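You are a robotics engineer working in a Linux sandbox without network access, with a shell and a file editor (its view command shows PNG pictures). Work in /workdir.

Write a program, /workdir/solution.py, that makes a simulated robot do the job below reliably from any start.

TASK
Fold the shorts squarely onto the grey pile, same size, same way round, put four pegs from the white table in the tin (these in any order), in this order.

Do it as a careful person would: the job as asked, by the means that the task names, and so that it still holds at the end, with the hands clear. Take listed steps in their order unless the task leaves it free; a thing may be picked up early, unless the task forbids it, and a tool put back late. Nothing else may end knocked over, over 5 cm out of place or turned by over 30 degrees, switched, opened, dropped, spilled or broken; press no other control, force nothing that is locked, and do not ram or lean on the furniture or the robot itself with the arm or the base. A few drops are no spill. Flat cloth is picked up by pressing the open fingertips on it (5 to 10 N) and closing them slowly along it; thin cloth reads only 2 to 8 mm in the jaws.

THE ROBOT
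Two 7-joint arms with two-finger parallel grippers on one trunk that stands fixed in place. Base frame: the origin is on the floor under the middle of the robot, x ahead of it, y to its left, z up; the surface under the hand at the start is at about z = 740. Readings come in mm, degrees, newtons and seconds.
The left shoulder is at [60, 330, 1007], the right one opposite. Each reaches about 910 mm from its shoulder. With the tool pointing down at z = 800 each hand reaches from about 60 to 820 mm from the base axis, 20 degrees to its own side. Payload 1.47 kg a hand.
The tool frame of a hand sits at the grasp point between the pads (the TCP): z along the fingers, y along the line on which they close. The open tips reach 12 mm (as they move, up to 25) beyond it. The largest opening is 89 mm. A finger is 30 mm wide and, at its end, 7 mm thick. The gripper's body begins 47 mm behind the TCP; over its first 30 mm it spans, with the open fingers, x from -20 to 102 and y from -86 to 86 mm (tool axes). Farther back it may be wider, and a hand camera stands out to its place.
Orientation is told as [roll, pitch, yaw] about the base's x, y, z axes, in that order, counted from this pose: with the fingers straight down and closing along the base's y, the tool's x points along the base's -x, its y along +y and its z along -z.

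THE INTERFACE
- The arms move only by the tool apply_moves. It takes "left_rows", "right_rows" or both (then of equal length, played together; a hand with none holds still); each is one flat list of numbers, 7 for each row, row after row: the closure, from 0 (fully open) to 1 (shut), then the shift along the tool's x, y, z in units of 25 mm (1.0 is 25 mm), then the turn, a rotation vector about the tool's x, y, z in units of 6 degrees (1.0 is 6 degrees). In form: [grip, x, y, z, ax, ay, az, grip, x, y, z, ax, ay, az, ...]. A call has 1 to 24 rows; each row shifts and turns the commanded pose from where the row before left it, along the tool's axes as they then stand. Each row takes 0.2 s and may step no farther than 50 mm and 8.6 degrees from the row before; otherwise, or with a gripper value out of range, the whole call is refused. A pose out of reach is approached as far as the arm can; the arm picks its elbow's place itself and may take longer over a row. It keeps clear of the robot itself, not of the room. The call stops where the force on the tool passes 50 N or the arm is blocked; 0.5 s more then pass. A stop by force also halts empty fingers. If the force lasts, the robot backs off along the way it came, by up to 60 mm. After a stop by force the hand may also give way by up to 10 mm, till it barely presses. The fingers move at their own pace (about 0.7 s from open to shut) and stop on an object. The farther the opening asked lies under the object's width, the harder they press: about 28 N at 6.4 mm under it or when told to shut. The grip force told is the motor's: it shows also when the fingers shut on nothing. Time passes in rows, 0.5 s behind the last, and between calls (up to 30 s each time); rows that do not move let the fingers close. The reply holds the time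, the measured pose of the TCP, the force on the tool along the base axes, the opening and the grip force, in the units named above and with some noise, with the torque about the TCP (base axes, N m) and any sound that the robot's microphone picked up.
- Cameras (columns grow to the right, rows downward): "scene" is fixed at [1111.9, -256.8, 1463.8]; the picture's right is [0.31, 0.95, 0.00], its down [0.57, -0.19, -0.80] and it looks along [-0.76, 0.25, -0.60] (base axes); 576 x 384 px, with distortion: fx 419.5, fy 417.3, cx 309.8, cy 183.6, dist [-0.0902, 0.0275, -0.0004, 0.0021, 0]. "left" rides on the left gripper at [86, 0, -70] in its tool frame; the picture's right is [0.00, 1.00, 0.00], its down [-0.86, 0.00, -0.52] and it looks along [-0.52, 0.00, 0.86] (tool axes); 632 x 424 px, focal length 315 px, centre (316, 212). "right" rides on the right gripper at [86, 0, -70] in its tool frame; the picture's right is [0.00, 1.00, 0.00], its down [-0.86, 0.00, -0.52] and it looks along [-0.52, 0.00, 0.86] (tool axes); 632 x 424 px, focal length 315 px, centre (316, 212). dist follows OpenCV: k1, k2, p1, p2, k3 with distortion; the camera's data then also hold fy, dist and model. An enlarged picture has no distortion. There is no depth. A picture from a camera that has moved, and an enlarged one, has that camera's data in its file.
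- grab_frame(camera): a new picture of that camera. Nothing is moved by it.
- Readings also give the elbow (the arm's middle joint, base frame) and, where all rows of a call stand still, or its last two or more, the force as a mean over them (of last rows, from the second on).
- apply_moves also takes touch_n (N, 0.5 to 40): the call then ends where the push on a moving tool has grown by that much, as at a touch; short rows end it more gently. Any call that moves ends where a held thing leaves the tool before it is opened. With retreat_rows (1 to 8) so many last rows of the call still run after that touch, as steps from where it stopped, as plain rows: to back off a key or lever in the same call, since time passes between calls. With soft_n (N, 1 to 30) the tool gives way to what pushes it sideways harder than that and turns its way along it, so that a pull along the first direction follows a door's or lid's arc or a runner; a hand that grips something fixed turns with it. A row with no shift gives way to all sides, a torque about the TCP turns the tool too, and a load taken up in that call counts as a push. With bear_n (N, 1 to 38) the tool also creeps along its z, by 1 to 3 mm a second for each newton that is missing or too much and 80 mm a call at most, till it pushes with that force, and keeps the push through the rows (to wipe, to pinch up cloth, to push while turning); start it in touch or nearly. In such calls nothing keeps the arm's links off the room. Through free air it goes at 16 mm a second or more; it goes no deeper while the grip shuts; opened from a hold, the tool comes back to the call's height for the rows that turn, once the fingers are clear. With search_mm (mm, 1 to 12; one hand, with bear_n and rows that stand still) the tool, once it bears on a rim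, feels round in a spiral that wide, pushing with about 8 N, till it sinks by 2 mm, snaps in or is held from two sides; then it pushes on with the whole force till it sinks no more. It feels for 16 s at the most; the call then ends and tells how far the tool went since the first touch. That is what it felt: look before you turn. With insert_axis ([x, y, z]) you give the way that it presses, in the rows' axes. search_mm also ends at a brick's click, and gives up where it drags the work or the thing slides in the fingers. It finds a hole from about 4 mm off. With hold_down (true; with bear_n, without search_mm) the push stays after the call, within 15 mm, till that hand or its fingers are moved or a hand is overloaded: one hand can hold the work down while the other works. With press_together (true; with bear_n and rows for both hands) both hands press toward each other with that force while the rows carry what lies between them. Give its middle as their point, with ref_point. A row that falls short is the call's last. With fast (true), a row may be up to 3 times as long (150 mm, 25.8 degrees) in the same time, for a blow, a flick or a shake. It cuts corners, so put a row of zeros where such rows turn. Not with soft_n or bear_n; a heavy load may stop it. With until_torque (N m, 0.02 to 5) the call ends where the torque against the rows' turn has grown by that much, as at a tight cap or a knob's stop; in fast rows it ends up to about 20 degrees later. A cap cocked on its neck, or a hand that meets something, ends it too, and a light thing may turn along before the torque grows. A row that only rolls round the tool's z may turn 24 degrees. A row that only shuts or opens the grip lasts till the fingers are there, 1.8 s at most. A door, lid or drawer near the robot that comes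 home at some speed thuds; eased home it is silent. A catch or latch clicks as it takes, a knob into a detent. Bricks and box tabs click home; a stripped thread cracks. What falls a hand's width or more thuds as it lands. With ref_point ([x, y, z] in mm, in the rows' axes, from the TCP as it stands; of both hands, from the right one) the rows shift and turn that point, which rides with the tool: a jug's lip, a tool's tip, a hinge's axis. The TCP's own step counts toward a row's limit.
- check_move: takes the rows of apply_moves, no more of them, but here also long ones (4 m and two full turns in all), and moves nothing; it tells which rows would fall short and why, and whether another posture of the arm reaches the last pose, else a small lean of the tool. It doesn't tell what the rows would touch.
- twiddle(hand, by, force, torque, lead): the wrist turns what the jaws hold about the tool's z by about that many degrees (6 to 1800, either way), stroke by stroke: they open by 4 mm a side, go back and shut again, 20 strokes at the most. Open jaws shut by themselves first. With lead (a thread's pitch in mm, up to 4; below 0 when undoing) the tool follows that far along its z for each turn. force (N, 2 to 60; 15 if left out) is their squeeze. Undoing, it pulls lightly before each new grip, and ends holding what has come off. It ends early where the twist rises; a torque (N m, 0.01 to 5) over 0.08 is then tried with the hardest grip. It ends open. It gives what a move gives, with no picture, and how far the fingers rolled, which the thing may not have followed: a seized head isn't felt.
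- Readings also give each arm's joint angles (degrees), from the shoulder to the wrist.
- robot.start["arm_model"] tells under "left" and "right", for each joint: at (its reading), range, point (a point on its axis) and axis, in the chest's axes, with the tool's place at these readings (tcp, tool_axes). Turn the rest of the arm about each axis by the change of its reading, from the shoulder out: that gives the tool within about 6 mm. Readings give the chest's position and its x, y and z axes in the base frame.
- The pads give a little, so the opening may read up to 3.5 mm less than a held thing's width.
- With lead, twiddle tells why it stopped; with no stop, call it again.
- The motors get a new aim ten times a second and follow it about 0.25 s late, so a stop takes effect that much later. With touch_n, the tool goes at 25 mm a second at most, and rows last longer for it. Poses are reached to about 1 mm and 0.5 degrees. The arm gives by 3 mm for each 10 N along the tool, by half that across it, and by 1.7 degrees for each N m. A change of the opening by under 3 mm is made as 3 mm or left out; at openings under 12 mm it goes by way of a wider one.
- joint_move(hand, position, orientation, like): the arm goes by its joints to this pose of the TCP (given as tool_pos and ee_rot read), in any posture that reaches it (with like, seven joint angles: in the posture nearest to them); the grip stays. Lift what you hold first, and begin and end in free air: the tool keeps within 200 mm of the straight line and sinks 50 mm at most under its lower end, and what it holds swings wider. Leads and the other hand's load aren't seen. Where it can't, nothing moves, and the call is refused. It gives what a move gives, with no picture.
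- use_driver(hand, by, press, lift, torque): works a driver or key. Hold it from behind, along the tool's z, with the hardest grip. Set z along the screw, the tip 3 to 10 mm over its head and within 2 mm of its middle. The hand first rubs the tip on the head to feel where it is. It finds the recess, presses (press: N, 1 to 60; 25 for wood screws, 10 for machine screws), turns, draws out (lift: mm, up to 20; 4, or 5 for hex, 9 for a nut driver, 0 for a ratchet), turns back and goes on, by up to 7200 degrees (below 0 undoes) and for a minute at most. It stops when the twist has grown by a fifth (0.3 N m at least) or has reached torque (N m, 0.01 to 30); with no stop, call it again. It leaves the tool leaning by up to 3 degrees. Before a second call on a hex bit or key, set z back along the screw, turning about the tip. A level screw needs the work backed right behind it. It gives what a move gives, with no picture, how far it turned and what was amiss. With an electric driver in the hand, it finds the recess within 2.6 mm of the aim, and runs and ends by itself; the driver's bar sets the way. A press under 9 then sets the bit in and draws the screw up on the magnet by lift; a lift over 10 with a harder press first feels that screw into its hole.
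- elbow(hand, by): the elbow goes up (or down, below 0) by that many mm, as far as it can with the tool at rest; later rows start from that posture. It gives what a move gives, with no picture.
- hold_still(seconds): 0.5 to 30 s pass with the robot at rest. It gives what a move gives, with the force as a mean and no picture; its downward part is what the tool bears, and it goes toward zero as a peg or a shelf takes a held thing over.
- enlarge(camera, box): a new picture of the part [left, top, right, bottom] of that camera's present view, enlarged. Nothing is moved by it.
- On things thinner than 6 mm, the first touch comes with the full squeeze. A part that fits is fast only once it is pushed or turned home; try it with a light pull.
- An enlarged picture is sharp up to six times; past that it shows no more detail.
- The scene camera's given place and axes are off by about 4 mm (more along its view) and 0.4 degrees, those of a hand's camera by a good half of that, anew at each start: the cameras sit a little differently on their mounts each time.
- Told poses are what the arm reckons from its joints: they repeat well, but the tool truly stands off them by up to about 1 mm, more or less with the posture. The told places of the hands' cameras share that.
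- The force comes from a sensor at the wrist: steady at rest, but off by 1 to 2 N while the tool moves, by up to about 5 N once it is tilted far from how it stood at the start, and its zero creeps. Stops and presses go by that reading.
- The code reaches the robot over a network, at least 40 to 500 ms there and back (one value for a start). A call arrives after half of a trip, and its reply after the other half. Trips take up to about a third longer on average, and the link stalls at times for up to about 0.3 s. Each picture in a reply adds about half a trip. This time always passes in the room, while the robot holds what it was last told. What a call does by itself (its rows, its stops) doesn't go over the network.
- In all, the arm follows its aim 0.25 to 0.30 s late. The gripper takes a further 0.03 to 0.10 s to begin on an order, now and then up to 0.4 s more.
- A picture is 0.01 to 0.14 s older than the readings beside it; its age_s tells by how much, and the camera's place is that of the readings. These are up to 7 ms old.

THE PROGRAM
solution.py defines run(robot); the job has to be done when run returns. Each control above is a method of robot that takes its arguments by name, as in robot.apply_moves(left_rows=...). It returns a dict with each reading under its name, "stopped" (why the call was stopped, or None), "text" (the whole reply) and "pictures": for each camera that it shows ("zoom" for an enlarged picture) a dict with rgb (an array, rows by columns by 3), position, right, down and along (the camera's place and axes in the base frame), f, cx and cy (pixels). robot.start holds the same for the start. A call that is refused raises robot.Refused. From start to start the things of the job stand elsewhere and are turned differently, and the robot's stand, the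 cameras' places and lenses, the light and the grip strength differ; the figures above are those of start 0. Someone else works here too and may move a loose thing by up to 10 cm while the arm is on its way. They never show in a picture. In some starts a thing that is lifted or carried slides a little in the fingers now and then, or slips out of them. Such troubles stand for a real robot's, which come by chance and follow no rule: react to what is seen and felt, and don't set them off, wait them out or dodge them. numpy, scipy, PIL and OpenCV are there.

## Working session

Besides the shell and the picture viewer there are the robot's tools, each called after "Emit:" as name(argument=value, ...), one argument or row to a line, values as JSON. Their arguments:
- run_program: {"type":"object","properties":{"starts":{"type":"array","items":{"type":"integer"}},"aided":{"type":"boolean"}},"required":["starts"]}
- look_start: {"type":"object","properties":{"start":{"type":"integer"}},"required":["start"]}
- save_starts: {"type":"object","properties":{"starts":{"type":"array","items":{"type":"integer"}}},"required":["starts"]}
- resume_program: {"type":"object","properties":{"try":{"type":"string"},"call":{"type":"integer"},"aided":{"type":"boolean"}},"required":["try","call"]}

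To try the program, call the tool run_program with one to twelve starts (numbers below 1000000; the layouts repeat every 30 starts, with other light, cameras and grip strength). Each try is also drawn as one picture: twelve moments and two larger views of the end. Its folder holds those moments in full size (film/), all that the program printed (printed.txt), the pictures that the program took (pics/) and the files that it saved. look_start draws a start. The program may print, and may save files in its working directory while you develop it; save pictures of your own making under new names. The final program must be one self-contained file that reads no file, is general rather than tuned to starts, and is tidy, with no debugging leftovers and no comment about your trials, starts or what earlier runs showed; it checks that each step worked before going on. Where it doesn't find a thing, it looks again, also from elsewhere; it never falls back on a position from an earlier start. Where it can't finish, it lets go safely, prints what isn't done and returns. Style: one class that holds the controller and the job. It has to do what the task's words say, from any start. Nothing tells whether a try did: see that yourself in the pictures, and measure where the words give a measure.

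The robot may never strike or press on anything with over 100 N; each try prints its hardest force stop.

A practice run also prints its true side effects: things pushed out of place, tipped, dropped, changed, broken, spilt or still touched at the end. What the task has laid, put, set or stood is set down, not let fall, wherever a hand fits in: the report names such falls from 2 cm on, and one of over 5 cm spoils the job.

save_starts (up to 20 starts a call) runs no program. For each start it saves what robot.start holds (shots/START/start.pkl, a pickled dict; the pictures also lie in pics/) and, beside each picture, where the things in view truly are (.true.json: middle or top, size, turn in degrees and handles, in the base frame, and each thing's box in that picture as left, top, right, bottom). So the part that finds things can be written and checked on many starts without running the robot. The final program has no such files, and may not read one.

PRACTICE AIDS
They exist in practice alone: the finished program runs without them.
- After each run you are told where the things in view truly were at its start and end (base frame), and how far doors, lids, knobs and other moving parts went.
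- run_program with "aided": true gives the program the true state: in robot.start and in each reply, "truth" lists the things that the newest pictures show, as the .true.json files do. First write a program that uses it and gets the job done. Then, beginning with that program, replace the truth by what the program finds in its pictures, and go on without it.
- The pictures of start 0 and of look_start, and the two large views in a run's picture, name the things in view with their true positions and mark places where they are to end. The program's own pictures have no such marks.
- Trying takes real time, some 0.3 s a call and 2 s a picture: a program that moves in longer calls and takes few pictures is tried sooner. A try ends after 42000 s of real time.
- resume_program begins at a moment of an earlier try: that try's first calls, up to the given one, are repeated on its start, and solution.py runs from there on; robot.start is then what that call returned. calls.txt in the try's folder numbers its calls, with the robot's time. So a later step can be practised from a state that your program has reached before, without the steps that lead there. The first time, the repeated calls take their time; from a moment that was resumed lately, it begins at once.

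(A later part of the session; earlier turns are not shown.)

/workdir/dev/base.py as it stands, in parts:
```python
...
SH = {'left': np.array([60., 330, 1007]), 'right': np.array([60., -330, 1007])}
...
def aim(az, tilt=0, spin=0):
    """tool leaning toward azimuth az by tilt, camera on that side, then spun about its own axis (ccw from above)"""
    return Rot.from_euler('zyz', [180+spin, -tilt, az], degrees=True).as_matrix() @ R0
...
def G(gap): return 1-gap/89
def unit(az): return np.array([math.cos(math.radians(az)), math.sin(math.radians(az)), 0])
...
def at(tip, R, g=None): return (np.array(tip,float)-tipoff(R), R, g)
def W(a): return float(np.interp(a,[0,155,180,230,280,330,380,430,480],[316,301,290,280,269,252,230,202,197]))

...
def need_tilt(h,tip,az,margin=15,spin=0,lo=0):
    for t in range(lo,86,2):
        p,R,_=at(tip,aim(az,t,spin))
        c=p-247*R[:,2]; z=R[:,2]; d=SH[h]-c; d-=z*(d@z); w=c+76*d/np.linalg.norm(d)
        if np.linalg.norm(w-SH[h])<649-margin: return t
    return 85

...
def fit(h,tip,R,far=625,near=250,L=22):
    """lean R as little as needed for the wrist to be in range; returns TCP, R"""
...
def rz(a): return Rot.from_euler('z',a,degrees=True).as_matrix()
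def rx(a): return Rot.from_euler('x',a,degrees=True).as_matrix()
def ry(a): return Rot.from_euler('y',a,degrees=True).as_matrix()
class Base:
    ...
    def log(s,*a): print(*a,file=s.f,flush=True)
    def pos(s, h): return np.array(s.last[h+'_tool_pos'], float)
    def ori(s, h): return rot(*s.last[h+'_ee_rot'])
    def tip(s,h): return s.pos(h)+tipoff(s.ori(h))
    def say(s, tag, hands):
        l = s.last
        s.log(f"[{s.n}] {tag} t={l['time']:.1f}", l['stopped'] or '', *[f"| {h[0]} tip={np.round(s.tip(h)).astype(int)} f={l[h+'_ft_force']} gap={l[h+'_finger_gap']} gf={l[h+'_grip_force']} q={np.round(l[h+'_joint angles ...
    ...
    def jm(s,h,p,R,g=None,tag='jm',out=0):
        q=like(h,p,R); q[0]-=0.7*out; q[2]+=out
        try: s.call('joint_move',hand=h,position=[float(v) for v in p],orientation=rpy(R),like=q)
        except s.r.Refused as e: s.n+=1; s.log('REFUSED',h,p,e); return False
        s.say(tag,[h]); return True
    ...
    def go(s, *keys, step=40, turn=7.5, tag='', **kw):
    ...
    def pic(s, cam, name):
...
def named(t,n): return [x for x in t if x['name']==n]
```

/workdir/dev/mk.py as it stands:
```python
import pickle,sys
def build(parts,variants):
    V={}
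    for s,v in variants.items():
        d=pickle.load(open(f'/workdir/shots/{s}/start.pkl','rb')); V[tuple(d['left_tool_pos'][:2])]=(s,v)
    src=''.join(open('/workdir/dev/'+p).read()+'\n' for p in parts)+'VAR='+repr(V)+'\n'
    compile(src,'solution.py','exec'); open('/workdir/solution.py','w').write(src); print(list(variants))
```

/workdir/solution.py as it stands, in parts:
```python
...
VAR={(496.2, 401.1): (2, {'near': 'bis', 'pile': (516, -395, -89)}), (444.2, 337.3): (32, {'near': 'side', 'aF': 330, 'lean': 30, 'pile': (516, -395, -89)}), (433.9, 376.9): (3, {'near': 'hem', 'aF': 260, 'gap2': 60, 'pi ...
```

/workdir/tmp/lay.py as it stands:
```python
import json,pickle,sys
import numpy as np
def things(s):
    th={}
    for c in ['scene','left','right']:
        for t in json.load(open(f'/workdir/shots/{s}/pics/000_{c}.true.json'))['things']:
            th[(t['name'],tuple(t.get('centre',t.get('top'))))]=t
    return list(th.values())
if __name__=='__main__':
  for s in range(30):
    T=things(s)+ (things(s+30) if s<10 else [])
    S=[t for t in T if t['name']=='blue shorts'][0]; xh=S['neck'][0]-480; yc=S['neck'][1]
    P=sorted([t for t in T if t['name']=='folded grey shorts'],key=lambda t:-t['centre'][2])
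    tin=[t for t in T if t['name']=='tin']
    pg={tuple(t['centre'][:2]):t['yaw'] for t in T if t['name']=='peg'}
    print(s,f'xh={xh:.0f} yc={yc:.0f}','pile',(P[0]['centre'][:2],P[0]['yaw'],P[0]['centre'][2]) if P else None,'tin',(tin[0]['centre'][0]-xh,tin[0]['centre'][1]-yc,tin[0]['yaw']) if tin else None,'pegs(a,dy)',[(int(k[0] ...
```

View /workdir/tmp/a.png

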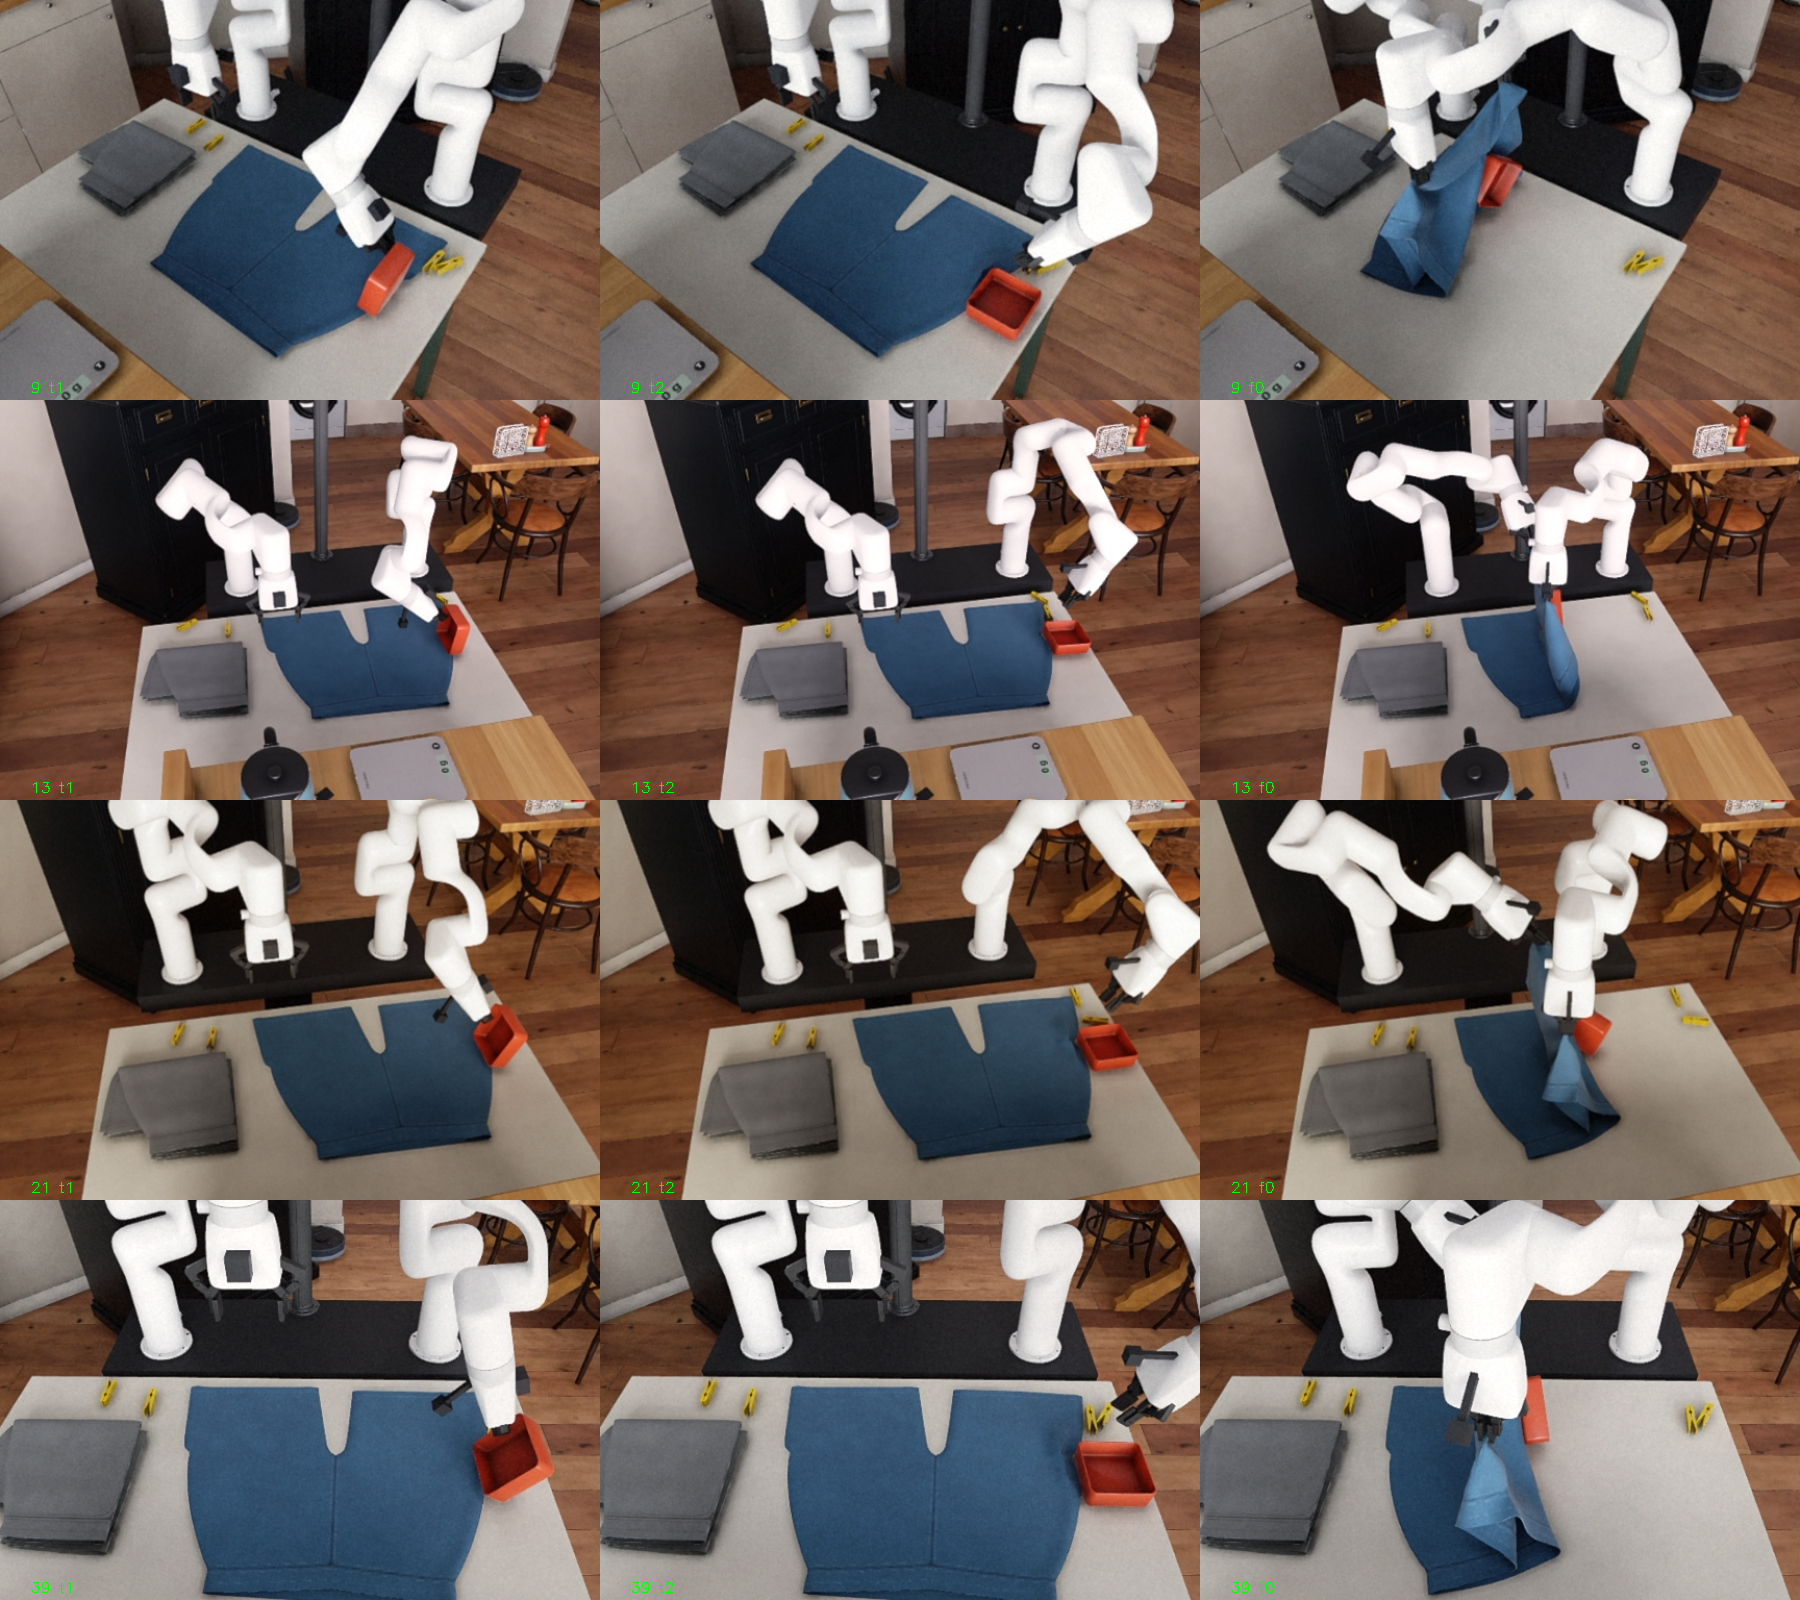

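```bash
cd /workdir; cat > dev/e6.py <<'E'
def pinch(b, specs, gap=45, force=7, keep=1.0, n=8):
    """specs: hand -> (inner fingertip place on the cloth, R, outward unit vector)"""
    b.go({h:at(np.array(p)+u*gap/2+[0,0,4],R,G(gap)) for h,(p,R,u) in specs.items()},tag='down')
    b.go({**{h:(None,) for h in specs},'n':4}, bear_n=force, tag='bear')
    b.go({**{h:(b.pos(h)-u*(gap/2-3)*keep,None,1.0) for h,(p,R,u) in specs.items()},'n':n},{**{h:(None,) for h in specs},'n':1}, bear_n=force, tag='close')

def free_tin(b,xh,yc,v):
    m=v['tin']; C=np.array([xh+177,yc+299,742.])
    if m=='toward': p=np.array([xh+177,yc+367,763]); R=aim(-90,35)
    else: p=np.array([xh+205,yc+298.5,762]); R=aim(0,0)
    hold=np.array([xh+v.get('ha',150),yc+70,743]); RR=aim(60,max(10,need_tilt('right',hold,60)))
    b.jm('right',*at(hold+[0,0,40],RR)); b.jm('left',*at(p+[0,0,70],R),out=20)
    b.go({'left':at(p+[0,0,40],R,G(24)),'right':at(hold+[0,0,20],RR,G(45))},{'left':at(p,R,G(24)),'right':at(hold+[0,0,3],RR)},{'left':(None,None,1.0)},tag='grip')
    b.go({'right':(None,),'n':5},bear_n=30,hold_down=True,tag='hold')
    P=b.pos('left'); st={'Q':np.eye(3),'d':np.zeros(3)}
    def mv(Q=None,d=None,tag='',n=1):
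        if Q is not None: st['Q']=Q
        if d is not None: st['d']=np.array(d,float)
        return {'left':(C+st['Q']@(P-C)+st['d'],st['Q']@R),'n':n}
    def F(): return np.linalg.norm(b.last['left_ft_force'])
    def pull(u,lim,n=8,step=7):
        u=np.array(u,float)/np.linalg.norm(u); top=0
        for i in range(n):
            b.go(mv(d=st['d']+u*step),tag='pull'); top=max(top,F())
            if F()>lim: return False
            if top>5 and F()<1.5: return True
    if m=='y': pull([0,1,0.1],32)
    if m=='diag': pull([0.7,1,0.1],32)
    if m=='up': b.go(mv(d=[0,-40,110]),tag='up'); pull([0,0.3,1],30,10,9)
    if m=='away': b.go(mv(d=[0,-25,80]),mv(Q=rx(-35)),tag='up'); pull([0,0.5,1],30,10,9)
    if m=='toward': b.go(mv(d=[0,0,8]),*[mv(Q=rx(a)) for a in np.linspace(0,80,12)[1:]],tag='tip'); pull([0,1,0],30)
    if m in('yaw','roll','pitch'):
        b.go(mv(d=[0,0,6 if m=='yaw' else 40]))
        if not pull([0,1,0],v.get('lim',8)):
            f={'yaw':rz,'roll':rx,'pitch':ry}[m]; A=v.get('amp',25)
            for a in ([A,-A,A,0] if m=='yaw' else [-15,30,-15,0] if m=='roll' else [-30,15,-30,0]):
                b.go(mv(Q=f(a)),tag='wig')
                if F()<1.5: break
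            pull([0,1,0],30,4)
    if m=='press':
        b.go({'left':(None,),'n':4},bear_n=25,tag='press'); P=b.pos('left')
        b.go(mv(d=[0,12,0],n=3),bear_n=25,tag='slide'); b.go(mv(d=[0,12,8]),tag='lift'); pull([0,1,0],30,4)
    b.pic('scene','t1')
    b.go(mv(Q=np.eye(3),d=[0,30,12]),mv(d=[0,30,1]),{'left':(None,None,G(24))},tag='back')
    b.go({'left':at([xh+150,yc+320,850],aim(0,20),0.0),'right':(b.pos('right')+[0,0,60],)})
    b.pic('left','t3'); b.pic('scene','t2')

def fold1(b,xh,yc,v):
    aF=v.get('aF',380); d=v.get('d',0); g=v.get('gap',45); m=v.get('near','bis'); ins=g-10
    AZ={'left':-20,'right':{'bis':45,'hem':75,'side':25,'pleat':60}[m]}
    U={h:unit(AZ[h]+90) for h in AZ}
    E0={'left':np.array([xh+aF,yc+W(aF),743]),'right':np.array([xh,yc+316,743])+{'bis':[6,-6,0],'hem':[0,-22,0],'side':[28,-3,0],'pleat':[10,-22,0]}[m]}
    P={h:E0[h]-U[h]*ins for h in AZ}
    T0={h:need_tilt(h,P[h]+U[h]*g/2,AZ[h],12) for h in P}
    b.log('tilts',T0)
    b.jm('right',*at([400,-150,950],aim(AZ['right'],20)))
    b.jm('left',*at(P['left']+U['left']*g/2+[0,0,60],aim(AZ['left'],T0['left'])),out=30)
    q=P['right']+U['right']*g/2
    b.go({'right':at(q+[0,0,50],aim(AZ['right'],T0['right']+5),G(g)),'left':(None,None,G(g))},step=48,tag='to')
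    pinch(b,{h:(P[h],aim(AZ[h],T0[h]),U[h]) for h in P},g)
    S={h:b.tip(h) for h in P}
    AZ1={'left':-10,'right':-AZ['right']}
    k=v.get('k',10)
    def arc(h,t):
        w=S[h][1]-yc
        if t<=1: a=t*math.pi/2; y=w*math.cos(a); z=(w-k)*math.sin(a)*0.5+(w-k)*(1-math.cos(a))*0.5
        else: y=-(t-1)*(w-v.get('k2',12)); z=(2-t)*(w-k)+(t-1)*18
        az=AZ[h]+(AZ1[h]-AZ[h])*np.clip((t-0.8)/1.1,0,1)
        lean=T0[h]*(1-t/2) if h=='left' else np.interp(t,[0,0.6,1.1,1.8],[T0[h],45,40,0])
        R=rz(AZ[h])@ry(-lean)@rz(-AZ[h])@aim(az)
        return fit(h,[S[h][0]-(3 if h=='right' else 0),yc+y,742+z],R,635)
    b.go(*[{h:arc(h,t) for h in P} for t in np.linspace(0,1,13)[1:]],step=48,turn=8.4, tag='up')
    b.pic('scene','f0')
    b.go(*[{h:arc(h,t) for h in P} for t in np.linspace(1,2,15)[1:]],step=48,turn=8.4, tag='flip')
    b.pic('scene','f1'); b.pic('left','gl'); b.pic('right','gr')
    sw={'left':np.array([0,-1,0])*v.get('sweep',45),'right':unit(-135)*v.get('sweep',45)}
    b.go({h:(None,None,G(30)) for h in P},{h:(b.pos(h)+sw[h]+[0,0,3],) for h in P},{h:(b.pos(h)+sw[h]+[0,0,70],) for h in P},step=25,tag='open')
    b.go({'left':fit('left',[xh+240,yc-150,1080],aim(-90,18))+(0.0,),'right':fit('right',[xh+240,yc-470,1050],aim(-90,18))+(0.0,)},step=48,turn=8.4)
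    b.pic('left','f3'); p=b.pic('right','f4')
    return b.pic('scene','f2'),p

def phi_for(B,s,far):
    for f in range(0,50):
        a=math.radians(f); p=B+s*math.sin(a)*np.array([-math.sin(a),math.cos(a),0])
        if np.linalg.norm((p-SH['left'])[:2])<far: break
    return f

def fold2(b,S,pile,v):
    own=np.array(S['own_corners']); xw=own[2,0]; yr=own[1,1]
    ye=(S['neck'][1]+yr+318)/2; ac=v.get('ac',205); xc=xw-480+ac; g=v.get('gap2',75); hp=g/2-5; L=480-ac-hp
    iL,iR=v.get('iL',25),v.get('iR',30)
    P={'left':np.array([xc+g/2,ye-iL,746]),'right':np.array([xc+g/2,yr+316-W(ac)+iR,746])}
    P['left'][1]=max(P['left'][1],P['right'][1]+200)
    R={h:aim(-90,need_tilt(h,P[h],-90) if h=='left' else 0) for h in P}
    b.go({h:at(P[h]+[-g/2,0,50],R[h],G(g)) for h in P},step=48,turn=8.4,tag='to2')
    pinch(b,{h:(P[h],R[h],unit(180)) for h in P},g,v.get('force',9),keep=0,n=10)
    b.pic('left','cl'); b.pic('right','cr')
    T={h:b.tip(h) for h in P}; w=T['left'][1]-T['right'][1]+v.get('stretch',4); zp=774
    b.go({h:fit(h,T[h]+[0,0,60],aim(-90)) for h in P},{h:fit(h,T[h]+[0,0,L+75],aim(-90)) for h in P},step=30,tag='lift')
    b.pic('scene','h0')
    pc=np.array([pile[0],pile[1],zp]); Q=rz(pile[2]+90)
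    N=pc+Q@[-135+hp,155-iL,0]
    def key(s,dz=0,dx=0,fmin=0):
        B=N+Q@[s+dx,0,0]; f=max(phi_for(B,s,v.get('far',860)),fmin); a=math.radians(f); e=Q@[-math.sin(a),math.cos(a),0]
        pl=B+s*math.sin(a)*e+[0,0,s*math.cos(a)+dz]
        pr=pl-w*math.cos(a)*e+[0,0,w*math.sin(a)]
        R=Q@rz(f)@aim(-90,f)
        R=Q@ry(-v.get('lean',0))@Q.T@R
        return {'left':fit('left',pl,R,635),'right':fit('right',pr,R,625)},f
    dx=v.get('dx',-15)
    k,f=key(L,30,dx); b.log('phi',f)
    b.go({**k,'n':14},{'n':4},tag='over')
    b.pic('scene','h1')
    ks=[key(s,np.interp(s,[0,40,L],[22,5,0]),np.interp(s,[0,L],[0,dx]),f*(s/L)**1.5) for s in np.linspace(L,0,15)]
    b.go(*[x[0] for x in ks[:8]],tag='lay1')
    b.pic('scene','h2')
    b.go(*[x[0] for x in ks[8:]],tag='lay2')
    b.pic('scene','h3')
    b.go({**{h:(b.pos(h)+[-8,0,0],None,G(32)) for h in P},'n':2},{h:(b.pos(h)+[-65,0,5],) for h in P},{h:(b.pos(h)+[-65,0,80],) for h in P},step=25,tag='open')
    b.go({'left':fit('left',[450,100,950],aim(-45)),'right':fit('right',[pc[0]-10,pc[1],1100],aim(-90,18))+(0.0,)},step=48,turn=8.4,tag='away')
    b.pic('right','e1'); b.pic('scene','e3')

def run(robot):
    b = Base(robot); t0=time.time()
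    st,v=VAR[tuple(robot.start['left_tool_pos'][:2])]; b.log(st,v)
    T=robot.start['truth']; S=named(T,'blue shorts')[0]; yc=S['neck'][1]; xh=S['neck'][0]-480
    if 'tin' in v: return free_tin(b,xh,yc,v)
    r,p=fold1(b,xh,yc,v)
    p=max(named(p['truth'],'folded grey shorts')+named(T,'folded grey shorts') or [{'centre':[xh+250,yc-470,0],'yaw':-90}],key=lambda p:p['centre'][2]); b.log('pile',p['centre'],p['yaw'])
    fold2(b,named(r['truth'],'blue shorts')[0],[*p['centre'][:2],p['yaw']],v)
E
cat > tmp/mk6.py <<'E'
import sys; sys.path.insert(0,'/workdir/dev')
from mk import build
V={2:dict(),32:dict(aF=420,gap2=89,lean=30),3:dict(aF=330,gap2=65,force=14),33:dict(k=30,sweep=15,gap2=89,force=14),
   16:dict(aF=380,dx=-30),26:dict(aF=330,gap=36,far=880,dx=-40),27:dict(aF=420,gap=36),12:dict(aF=450,lean=30,dx=0),28:dict(k=-10,k2=25,iR=22),17:dict(aF=350,gap2=80,dx=-30),
   9:dict(tin='y'),39:dict(tin='diag',ha=80),14:dict(tin='up'),5:dict(tin='away'),35:dict(tin='toward'),13:dict(tin='yaw'),23:dict(tin='roll'),8:dict(tin='pitch'),38:dict(tin='press'),10:dict(tin='yaw',lim=15,amp=40)}
build(['base.py','e6.py'],V)
E
python3 tmp/mk6.py; python3 dev/fake.py 2 32 3 33 16 26 27 12 28 17 9 39 14 5 35 13 23 8 38 10 2>&1 | grep -v -E "^(phi|tilts|pile)" | cut -c1-150
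```

```text
[2, 32, 3, 33, 16, 26, 27, 12, 28, 17, 9, 39, 14, 5, 35, 13, 23, 8, 38, 10]
2 {}
[13] open t=23.7  !! left reach: row 5 off 19 q=[40. 63. -0. 42.  0. 68. 30.]
t=50.4
32 {'aF': 420, 'gap2': 89, 'lean': 30}
[13] open t=23.7  !! left reach: row 5 off 18 q=[37. 64. -0. 41. -0. 64. 27.]
t=50.4
3 {'aF': 330, 'gap2': 65, 'force': 14}
t=50.4
33 {'k': 30, 'sweep': 15, 'gap2': 89, 'force': 14}
t=50.2
16 {'aF': 380, 'dx': -30}
[13] open t=23.5  !! left reach: row 5 off 8 q=[39. 77. -2. 29. -0. 39. 29.]
t=50.4
26 {'aF': 330, 'gap': 36, 'far': 880, 'dx': -40}
[13] open t=23.5  !! left reach: row 5 off 12 q=[43. 76. -1. 27.  0. 48. 33.]
t=50.2
27 {'aF': 420, 'gap': 36}
t=50.4
12 {'aF': 450, 'lean': 30, 'dx': 0}
[13] open t=23.9  !! left reach: row 5 off 5 q=[31. 79. -1. 18.  0. 63. 21.]
[14]  t=26.6  !! left reach: row 9 off 201 q=[ 32.  79.  10.  -1.   8. 136. -51.]
[18] to2 t=28.7  !! left reach: row 6 off 229 q=[ 27. 116.   1.  -1.  -2. 159. -65.]
[19] down t=29.8  !! left reach: row 1 off 211 q=[ 27. 116.   1.  -1.  -2. 155. -65.]
[20] bear t=31.3  !! left reach: row 3 off 211 q=[ 28. 116.   1.  -1.  -3. 155. -65.]
[21] close t=34.2  !! left reach: row 10 off 211 q=[ 30. 116.   3.  -1.  -7. 155. -69.]
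[24] lift t=37.1  !! left reach: row 10 off 170 q=[ 30.  81.   5.  -1. -11. 155. -69.]
[26] over t=41.4  !! left reach: row 17 off 13 q=[ 46.  77.  -1.  -1. -21.  64. -43.]
[28] lay1 t=43.7  !! left reach: row 7 off 245 q=[ 55.  97.  -4.  -1. -24. 113. -43.]
[30] lay2 t=45.8  !! left reach: row 6 off 330 q=[ 62. 116.  -8.  -1. -29. 133. -42.]
[32] open t=48.1  !! left reach: row 7 off 333 q=[ 67. 116. -11.  -1. -34. 144. -44.]
[33] away t=50.4  !! left reach: row 7 off 196 q=[ 39. 110.   5.  -1. -29. 171. -36.]
t=50.4
28 {'k': -10, 'k2': 25, 'iR': 22}
[13] open t=23.9  !! left reach: row 5 off 4 q=[36. 69.  0. 28. -0. 82. 26.]
t=50.4
17 {'aF': 350, 'gap2': 80, 'dx': -30}
[13] open t=23.3  !! left reach: row 5 off 14 q=[46. 75. -1. 28. -0. 49. 36.]
t=50.2
9 {'tin': 'y'}
t=19.8
39 {'tin': 'diag', 'ha': 80}
t=19.8
14 {'tin': 'up'}
t=23.7
5 {'tin': 'away'}
t=24.7
35 {'tin': 'toward'}
t=26.9
13 {'tin': 'yaw'}
t=26.4
23 {'tin': 'roll'}
t=25.6
8 {'tin': 'pitch'}
t=26.4
38 {'tin': 'press'}
t=19.9
10 {'tin': 'yaw', 'lim': 15, 'amp': 40}
t=27.2
```

```bash
cd /workdir; python3 - <<'E'
s=open('dev/base.py').read()
s=s.replace("    def say(s","    def rel(s,h,d,g=None): R=s.ori(h); return fit(h,s.pos(h)+22*R[:,2]+d,R,636,215)+(g,)\n    def say(s")
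open('dev/base.py','w').write(s)
s=open('dev/e6.py').read()
s=s.replace("{h:(b.pos(h)+sw[h]+[0,0,3],) for h in P},{h:(b.pos(h)+sw[h]+[0,0,70],) for h in P}","{h:b.rel(h,sw[h]+[0,0,3]) for h in P},{h:b.rel(h,sw[h]+[0,0,70]) for h in P}")
s=s.replace("{h:(b.pos(h)+[-65,0,5],) for h in P},{h:(b.pos(h)+[-65,0,80],) for h in P}","{h:b.rel(h,[-65,0,5]) for h in P},{h:b.rel(h,[-65,0,80]) for h in P}")
open('dev/e6.py','w').write(s)
E
python3 tmp/mk6.py; python3 dev/fake.py 2 32 3 33 16 26 27 12 28 17 2>&1 | grep -v -E "^(phi|tilts|pile)" | cut -c1-150
```

```text
[2, 32, 3, 33, 16, 26, 27, 12, 28, 17, 9, 39, 14, 5, 35, 13, 23, 8, 38, 10]
2 {}
t=50.4
32 {'aF': 420, 'gap2': 89, 'lean': 30}
t=50.4
3 {'aF': 330, 'gap2': 65, 'force': 14}
t=50.4
33 {'k': 30, 'sweep': 15, 'gap2': 89, 'force': 14}
t=50.2
16 {'aF': 380, 'dx': -30}
t=50.4
26 {'aF': 330, 'gap': 36, 'far': 880, 'dx': -40}
t=50.2
27 {'aF': 420, 'gap': 36}
t=50.6
12 {'aF': 450, 'lean': 30, 'dx': 0}
t=50.4
28 {'k': -10, 'k2': 25, 'iR': 22}
t=50.4
17 {'aF': 350, 'gap2': 80, 'dx': -30}
t=50.2
```

Emit:
run_program(
  starts=[9,39,14,5,35,13,23,8,38,10],
  aided=true,
)

```text
start 9: the program ran to its end; ended at 22 s after 17 calls; force stops 0; side effects: none; picture: runs/008_start9/film.png
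truly, at the start (base frame, mm): blue shorts middle [463.0, 20.0, 742.0], its own corners (two of the hem, then the upper outer ends) [[225.0, 338.0, 744.0], [225.0, -298.0, 745.0], [705.0, -179.0, 746.0], [704.0, 215.0, 750.0]], the middle of its top edge [705.0, 20.0, 742.0], 100% lying open; peg middle [307.0, 365.0, 748.0], turned 8.0 degrees; peg tin top [460.0, 377.0, 744.0], turned -90.0 degrees; peg middle [270.0, -313.0, 748.0], turned 3.0 degrees; peg middle [242.0, -418.0, 748.0], turned -178.0 degrees; peg middle [297.0, 442.0, 748.0], turned -34.0 degrees; tin middle [460.0, 377.0, 763.0], turned -90.0 degrees; folded grey shorts middle [479.0, -458.0, 764.0], turned -89.0 degrees; folded grey shorts middle [484.0, -452.0, 748.0], turned -92.0 degrees
truly, at the end (base frame, mm): blue shorts middle [453.0, 47.0, 743.0], its own corners (two of the hem, then the upper outer ends) [[237.0, 333.0, 742.0], [215.0, -259.0, 744.0], [679.0, -151.0, 745.0], [690.0, 243.0, 749.0]], the middle of its top edge [688.0, 48.0, 742.0], 96% lying open; peg middle [307.0, 365.0, 748.0], turned 8.0 degrees; peg tin top [449.0, 399.0, 745.0], turned -82.0 degrees; peg middle [270.0, -313.0, 748.0], turned 3.0 degrees; peg middle [242.0, -418.0, 748.0], turned -178.0 degrees; peg middle [297.0, 442.0, 748.0], turned -34.0 degrees; tin middle [449.0, 399.0, 763.0], turned -82.0 degrees

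start 39: the program ran to its end; ended at 22 s after 17 calls; force stops 0; side effects: none; picture: runs/008_start39/film.png
truly, at the start (base frame, mm): blue shorts middle [463.0, 20.0, 742.0], its own corners (two of the hem, then the upper outer ends) [[225.0, 338.0, 745.0], [225.0, -298.0, 745.0], [705.0, -179.0, 746.0], [704.0, 215.0, 750.0]], the middle of its top edge [705.0, 20.0, 742.0], 100% lying open; peg middle [307.0, 365.0, 748.0], turned 8.0 degrees; peg tin top [460.0, 377.0, 744.0], turned -90.0 degrees; peg middle [270.0, -313.0, 748.0], turned 3.0 degrees; peg middle [242.0, -418.0, 748.0], turned -178.0 degrees; peg middle [297.0, 442.0, 748.0], turned -34.0 degrees; tin middle [460.0, 377.0, 763.0], turned -90.0 degrees
truly, at the end (base frame, mm): blue shorts middle [446.0, 44.0, 743.0], its own corners (two of the hem, then the upper outer ends) [[228.0, 321.0, 742.0], [213.0, -266.0, 744.0], [670.0, -155.0, 745.0], [689.0, 232.0, 750.0]], the middle of its top edge [681.0, 40.0, 742.0], 95% lying open; peg middle [307.0, 365.0, 748.0], turned 8.0 degrees; peg tin top [449.0, 395.0, 744.0], turned -87.0 degrees; peg middle [270.0, -313.0, 748.0], turned 3.0 degrees; peg middle [242.0, -418.0, 748.0], turned -178.0 degrees; peg middle [297.0, 442.0, 748.0], turned -34.0 degrees; tin middle [449.0, 396.0, 763.0], turned -87.0 degrees

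start 14: the program ran to its end; ended at 28 s after 19 calls; force stops 0; side effects: peg tin was pushed out of place; peg tin was dropped, not set down; picture: runs/008_start14/film.png
truly, at the start (base frame, mm): blue shorts middle [463.0, 70.0, 742.0], its own corners (two of the hem, then the upper outer ends) [[225.0, 388.0, 745.0], [225.0, -248.0, 745.0], [705.0, -128.0, 746.0], [704.0, 265.0, 750.0]], the middle of its top edge [705.0, 70.0, 742.0], 100% lying open; peg middle [247.0, -280.0, 748.0], turned -13.0 degrees; peg tin top [460.0, 427.0, 744.0], turned -90.0 degrees; peg middle [211.0, 457.0, 748.0], turned 98.0 degrees; peg middle [239.0, -461.0, 748.0], turned 45.0 degrees; peg middle [293.0, 405.0, 748.0], turned -178.0 degrees; tin middle [460.0, 427.0, 763.0], turned -90.0 degrees
truly, at the end (base frame, mm): blue shorts middle [462.0, 88.0, 744.0], its own corners (two of the hem, then the upper outer ends) [[346.0, 400.0, 742.0], [228.0, -232.0, 744.0], [689.0, -99.0, 745.0], [682.0, 296.0, 749.0]], the middle of its top edge [687.0, 100.0, 742.0], 91% lying open; peg middle [247.0, -280.0, 748.0], turned -13.0 degrees; peg tin top [563.0, 300.0, 751.0], turned -131.0 degrees; peg middle [211.0, 457.0, 748.0], turned 98.0 degrees; peg middle [239.0, -461.0, 748.0], turned 45.0 degrees; peg middle [293.0, 405.0, 748.0], turned -178.0 degrees; tin middle [564.0, 301.0, 769.0], turned -131.0 degrees

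start 5: the program ran to its end; ended at 30 s after 17 calls; force stops 0; side effects: none; picture: runs/008_start5/film.png
truly, at the start (base frame, mm): blue shorts middle [463.0, 70.0, 742.0], its own corners (two of the hem, then the upper outer ends) [[226.0, 388.0, 744.0], [225.0, -248.0, 745.0], [705.0, -129.0, 746.0], [704.0, 265.0, 750.0]], the middle of its top edge [705.0, 70.0, 742.0], 100% lying open; peg middle [270.0, -276.0, 748.0], turned -14.0 degrees; peg tin top [460.0, 427.0, 744.0], turned -90.0 degrees; peg middle [268.0, -333.0, 748.0], turned -174.0 degrees; peg middle [605.0, 376.0, 748.0], turned 102.0 degrees; peg middle [322.0, 466.0, 748.0], turned -90.0 degrees; tin middle [460.0, 427.0, 763.0], turned -90.0 degrees
truly, at the end (base frame, mm): blue shorts middle [456.0, 86.0, 744.0], its own corners (two of the hem, then the upper outer ends) [[297.0, 395.0, 742.0], [225.0, -235.0, 744.0], [685.0, -104.0, 745.0], [683.0, 290.0, 750.0]], the middle of its top edge [686.0, 95.0, 742.0], 93% lying open; peg middle [270.0, -276.0, 748.0], turned -14.0 degrees; peg tin top [461.0, 456.0, 744.0], turned -90.0 degrees; peg middle [268.0, -333.0, 748.0], turned -174.0 degrees; peg middle [605.0, 376.0, 748.0], turned 102.0 degrees; peg middle [322.0, 466.0, 748.0], turned -90.0 degrees; tin middle [461.0, 456.0, 762.0], turned -90.0 degrees

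start 35: the program ran to its end; ended at 32 s after 18 calls; force stops 0; side effects: none; picture: runs/008_start35/film.png
truly, at the start (base frame, mm): blue shorts middle [463.0, 70.0, 742.0], its own corners (two of the hem, then the upper outer ends) [[225.0, 388.0, 744.0], [225.0, -248.0, 745.0], [705.0, -129.0, 746.0], [704.0, 265.0, 750.0]], the middle of its top edge [705.0, 70.0, 742.0], 100% lying open; peg middle [271.0, -276.0, 748.0], turned -14.0 degrees; peg tin top [460.0, 427.0, 744.0], turned -90.0 degrees; peg middle [268.0, -333.0, 748.0], turned -174.0 degrees; peg middle [605.0, 376.0, 748.0], turned 102.0 degrees; peg middle [322.0, 466.0, 748.0], turned -90.0 degrees; tin middle [460.0, 427.0, 763.0], turned -90.0 degrees
truly, at the end (base frame, mm): blue shorts middle [453.0, 80.0, 743.0], its own corners (two of the hem, then the upper outer ends) [[230.0, 380.0, 742.0], [226.0, -244.0, 744.0], [683.0, -113.0, 745.0], [690.0, 271.0, 750.0]], the middle of its top edge [685.0, 81.0, 742.0], 97% lying open; peg middle [271.0, -276.0, 748.0], turned -14.0 degrees; peg tin top [460.0, 452.0, 744.0], turned -90.0 degrees; peg middle [268.0, -333.0, 748.0], turned -174.0 degrees; peg middle [605.0, 376.0, 748.0], turned 102.0 degrees; peg middle [322.0, 466.0, 748.0], turned -90.0 degrees; tin middle [460.0, 452.0, 762.0], turned -90.0 degrees

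start 13: the program ran to its end; ended at 33 s after 21 calls; force stops 0; side effects: none; picture: runs/008_start13/film.png
truly, at the start (base frame, mm): blue shorts middle [513.0, -30.0, 742.0], its own corners (two of the hem, then the upper outer ends) [[275.0, 288.0, 744.0], [275.0, -348.0, 745.0], [755.0, -229.0, 746.0], [754.0, 166.0, 750.0]], the middle of its top edge [755.0, -30.0, 742.0], 100% lying open; peg middle [272.0, 363.0, 748.0], turned 27.0 degrees; peg tin top [510.0, 327.0, 744.0], turned -90.0 degrees; peg middle [308.0, -391.0, 748.0], turned 180.0 degrees; peg middle [360.0, 322.0, 748.0], turned -20.0 degrees; peg middle [262.0, -527.0, 748.0], turned -62.0 degrees; folded grey shorts middle [529.0, -502.0, 764.0], turned -91.0 degrees; folded grey shorts middle [535.0, -496.0, 748.0], turned -93.0 degrees; tin middle [510.0, 327.0, 763.0], turned -90.0 degrees
truly, at the end (base frame, mm): blue shorts middle [503.0, -7.0, 743.0], its own corners (two of the hem, then the upper outer ends) [[283.0, 282.0, 742.0], [269.0, -320.0, 744.0], [729.0, -205.0, 745.0], [739.0, 187.0, 751.0]], the middle of its top edge [739.0, -8.0, 742.0], 96% lying open; peg middle [272.0, 363.0, 748.0], turned 27.0 degrees; peg tin top [479.0, 358.0, 744.0], turned -68.0 degrees; peg middle [308.0, -391.0, 748.0], turned 180.0 degrees; peg middle [360.0, 322.0, 748.0], turned -20.0 degrees; peg middle [262.0, -527.0, 748.0], turned -62.0 degrees; tin middle [479.0, 358.0, 763.0], turned -68.0 degrees

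start 23: the program ran to its end; ended at 27 s after 19 calls; force stops 0; side effects: none; picture: runs/008_start23/film.png
truly, at the start (base frame, mm): blue shorts middle [513.0, -30.0, 742.0], its own corners (two of the hem, then the upper outer ends) [[275.0, 288.0, 744.0], [276.0, -348.0, 744.0], [755.0, -229.0, 745.0], [754.0, 166.0, 750.0]], the middle of its top edge [755.0, -30.0, 742.0], 100% lying open; peg middle [313.0, -373.0, 748.0], turned -11.0 degrees; peg tin top [510.0, 327.0, 744.0], turned -90.0 degrees; peg middle [670.0, 290.0, 748.0], turned -60.0 degrees; peg middle [256.0, 232.0, 748.0], turned 89.0 degrees; peg middle [330.0, -449.0, 748.0], turned -158.0 degrees; tin middle [510.0, 327.0, 763.0], turned -90.0 degrees; folded grey shorts middle [537.0, -493.0, 764.0], turned -88.0 degrees; folded grey shorts middle [542.0, -486.0, 748.0], turned -90.0 degrees
truly, at the end (base frame, mm): blue shorts middle [504.0, -19.0, 743.0], its own corners (two of the hem, then the upper outer ends) [[290.0, 280.0, 742.0], [277.0, -341.0, 744.0], [734.0, -213.0, 745.0], [740.0, 177.0, 750.0]], the middle of its top edge [738.0, -15.0, 742.0], 96% lying open; peg middle [313.0, -373.0, 748.0], turned -11.0 degrees; peg tin top [509.0, 355.0, 744.0], turned -90.0 degrees; peg middle [670.0, 290.0, 748.0], turned -60.0 degrees; peg middle [256.0, 232.0, 748.0], turned 89.0 degrees; peg middle [330.0, -449.0, 748.0], turned -158.0 degrees; tin middle [509.0, 355.0, 762.0], turned -90.0 degrees

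start 8: the program ran to its end; ended at 30 s after 21 calls; force stops 0; side effects: none; picture: runs/008_start8/film.png
truly, at the start (base frame, mm): blue shorts middle [513.0, 70.0, 742.0], its own corners (two of the hem, then the upper outer ends) [[275.0, 388.0, 744.0], [275.0, -248.0, 745.0], [755.0, -129.0, 746.0], [754.0, 265.0, 750.0]], the middle of its top edge [755.0, 70.0, 742.0], 100% lying open; peg middle [324.0, -290.0, 748.0], turned -34.0 degrees; peg tin top [510.0, 427.0, 744.0], turned -90.0 degrees; peg middle [410.0, 436.0, 748.0], turned -74.0 degrees; peg middle [310.0, -358.0, 748.0], turned 179.0 degrees; peg middle [254.0, 323.0, 748.0], turned 78.0 degrees; tin middle [510.0, 427.0, 763.0], turned -90.0 degrees; folded grey shorts middle [529.0, -406.0, 764.0], turned -90.0 degrees; folded grey shorts middle [535.0, -400.0, 748.0], turned -92.0 degrees
truly, at the end (base frame, mm): blue shorts middle [502.0, 94.0, 743.0], its own corners (two of the hem, then the upper outer ends) [[281.0, 382.0, 742.0], [271.0, -218.0, 744.0], [731.0, -101.0, 745.0], [736.0, 291.0, 751.0]], the middle of its top edge [738.0, 97.0, 742.0], 96% lying open; peg middle [324.0, -290.0, 748.0], turned -34.0 degrees; peg tin top [499.0, 446.0, 745.0], turned -85.0 degrees; peg middle [410.0, 436.0, 748.0], turned -74.0 degrees; peg middle [310.0, -358.0, 748.0], turned 179.0 degrees; peg middle [254.0, 323.0, 748.0], turned 78.0 degrees; tin middle [499.0, 446.0, 763.0], turned -85.0 degrees

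start 38: the program ran to its end; ended at 24 s after 16 calls; force stops 0; side effects: none; picture: runs/008_start38/film.png
truly, at the start (base frame, mm): blue shorts middle [513.0, 70.0, 742.0], its own corners (two of the hem, then the upper outer ends) [[275.0, 388.0, 744.0], [275.0, -248.0, 745.0], [755.0, -129.0, 746.0], [754.0, 265.0, 750.0]], the middle of its top edge [755.0, 70.0, 742.0], 100% lying open; peg middle [324.0, -290.0, 748.0], turned -34.0 degrees; peg tin top [510.0, 427.0, 744.0], turned -90.0 degrees; peg middle [410.0, 436.0, 748.0], turned -74.0 degrees; peg middle [310.0, -358.0, 748.0], turned 179.0 degrees; peg middle [254.0, 323.0, 748.0], turned 78.0 degrees; tin middle [510.0, 427.0, 763.0], turned -90.0 degrees; folded grey shorts middle [529.0, -406.0, 764.0], turned -90.0 degrees; folded grey shorts middle [535.0, -400.0, 748.0], turned -92.0 degrees
truly, at the end (base frame, mm): blue shorts middle [503.0, 91.0, 743.0], its own corners (two of the hem, then the upper outer ends) [[284.0, 383.0, 742.0], [271.0, -222.0, 744.0], [731.0, -107.0, 745.0], [741.0, 284.0, 752.0]], the middle of its top edge [739.0, 90.0, 742.0], 96% lying open; peg middle [324.0, -290.0, 748.0], turned -34.0 degrees; peg tin top [481.0, 456.0, 744.0], turned -69.0 degrees; peg middle [410.0, 436.0, 748.0], turned -74.0 degrees; peg middle [310.0, -358.0, 748.0], turned 179.0 degrees; peg middle [254.0, 323.0, 748.0], turned 78.0 degrees; tin middle [481.0, 456.0, 763.0], turned -69.0 degrees

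start 10: the program ran to its end; ended at 42 s after 23 calls; force stops 0; side effects: none; picture: runs/008_start10/film.png
truly, at the start (base frame, mm): blue shorts middle [513.0, 70.0, 742.0], its own corners (two of the hem, then the upper outer ends) [[275.0, 388.0, 745.0], [275.0, -248.0, 745.0], [755.0, -129.0, 746.0], [754.0, 265.0, 750.0]], the middle of its top edge [755.0, 70.0, 742.0], 100% lying open; peg middle [316.0, -458.0, 748.0], turned 126.0 degrees; peg tin top [510.0, 427.0, 744.0], turned -90.0 degrees; peg middle [262.0, -359.0, 748.0], turned -106.0 degrees; peg middle [352.0, 464.0, 748.0], turned -90.0 degrees; peg middle [681.0, 422.0, 748.0], turned 162.0 degrees; tin middle [510.0, 427.0, 763.0], turned -90.0 degrees; folded grey shorts middle [595.0, -396.0, 764.0], turned -86.0 degrees; folded grey shorts middle [600.0, -389.0, 748.0], turned -88.0 degrees
truly, at the end (base frame, mm): blue shorts middle [502.0, 97.0, 743.0], its own corners (two of the hem, then the upper outer ends) [[276.0, 382.0, 742.0], [266.0, -211.0, 744.0], [730.0, -99.0, 745.0], [739.0, 294.0, 750.0]], the middle of its top edge [739.0, 99.0, 742.0], 96% lying open; peg middle [316.0, -458.0, 748.0], turned 126.0 degrees; peg tin top [510.0, 457.0, 744.0], turned -90.0 degrees; peg middle [262.0, -359.0, 748.0], turned -106.0 degrees; peg middle [352.0, 464.0, 748.0], turned -90.0 degrees; peg middle [681.0, 422.0, 748.0], turned 162.0 degrees; tin middle [510.0, 457.0, 762.0], turned -90.0 degrees
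```

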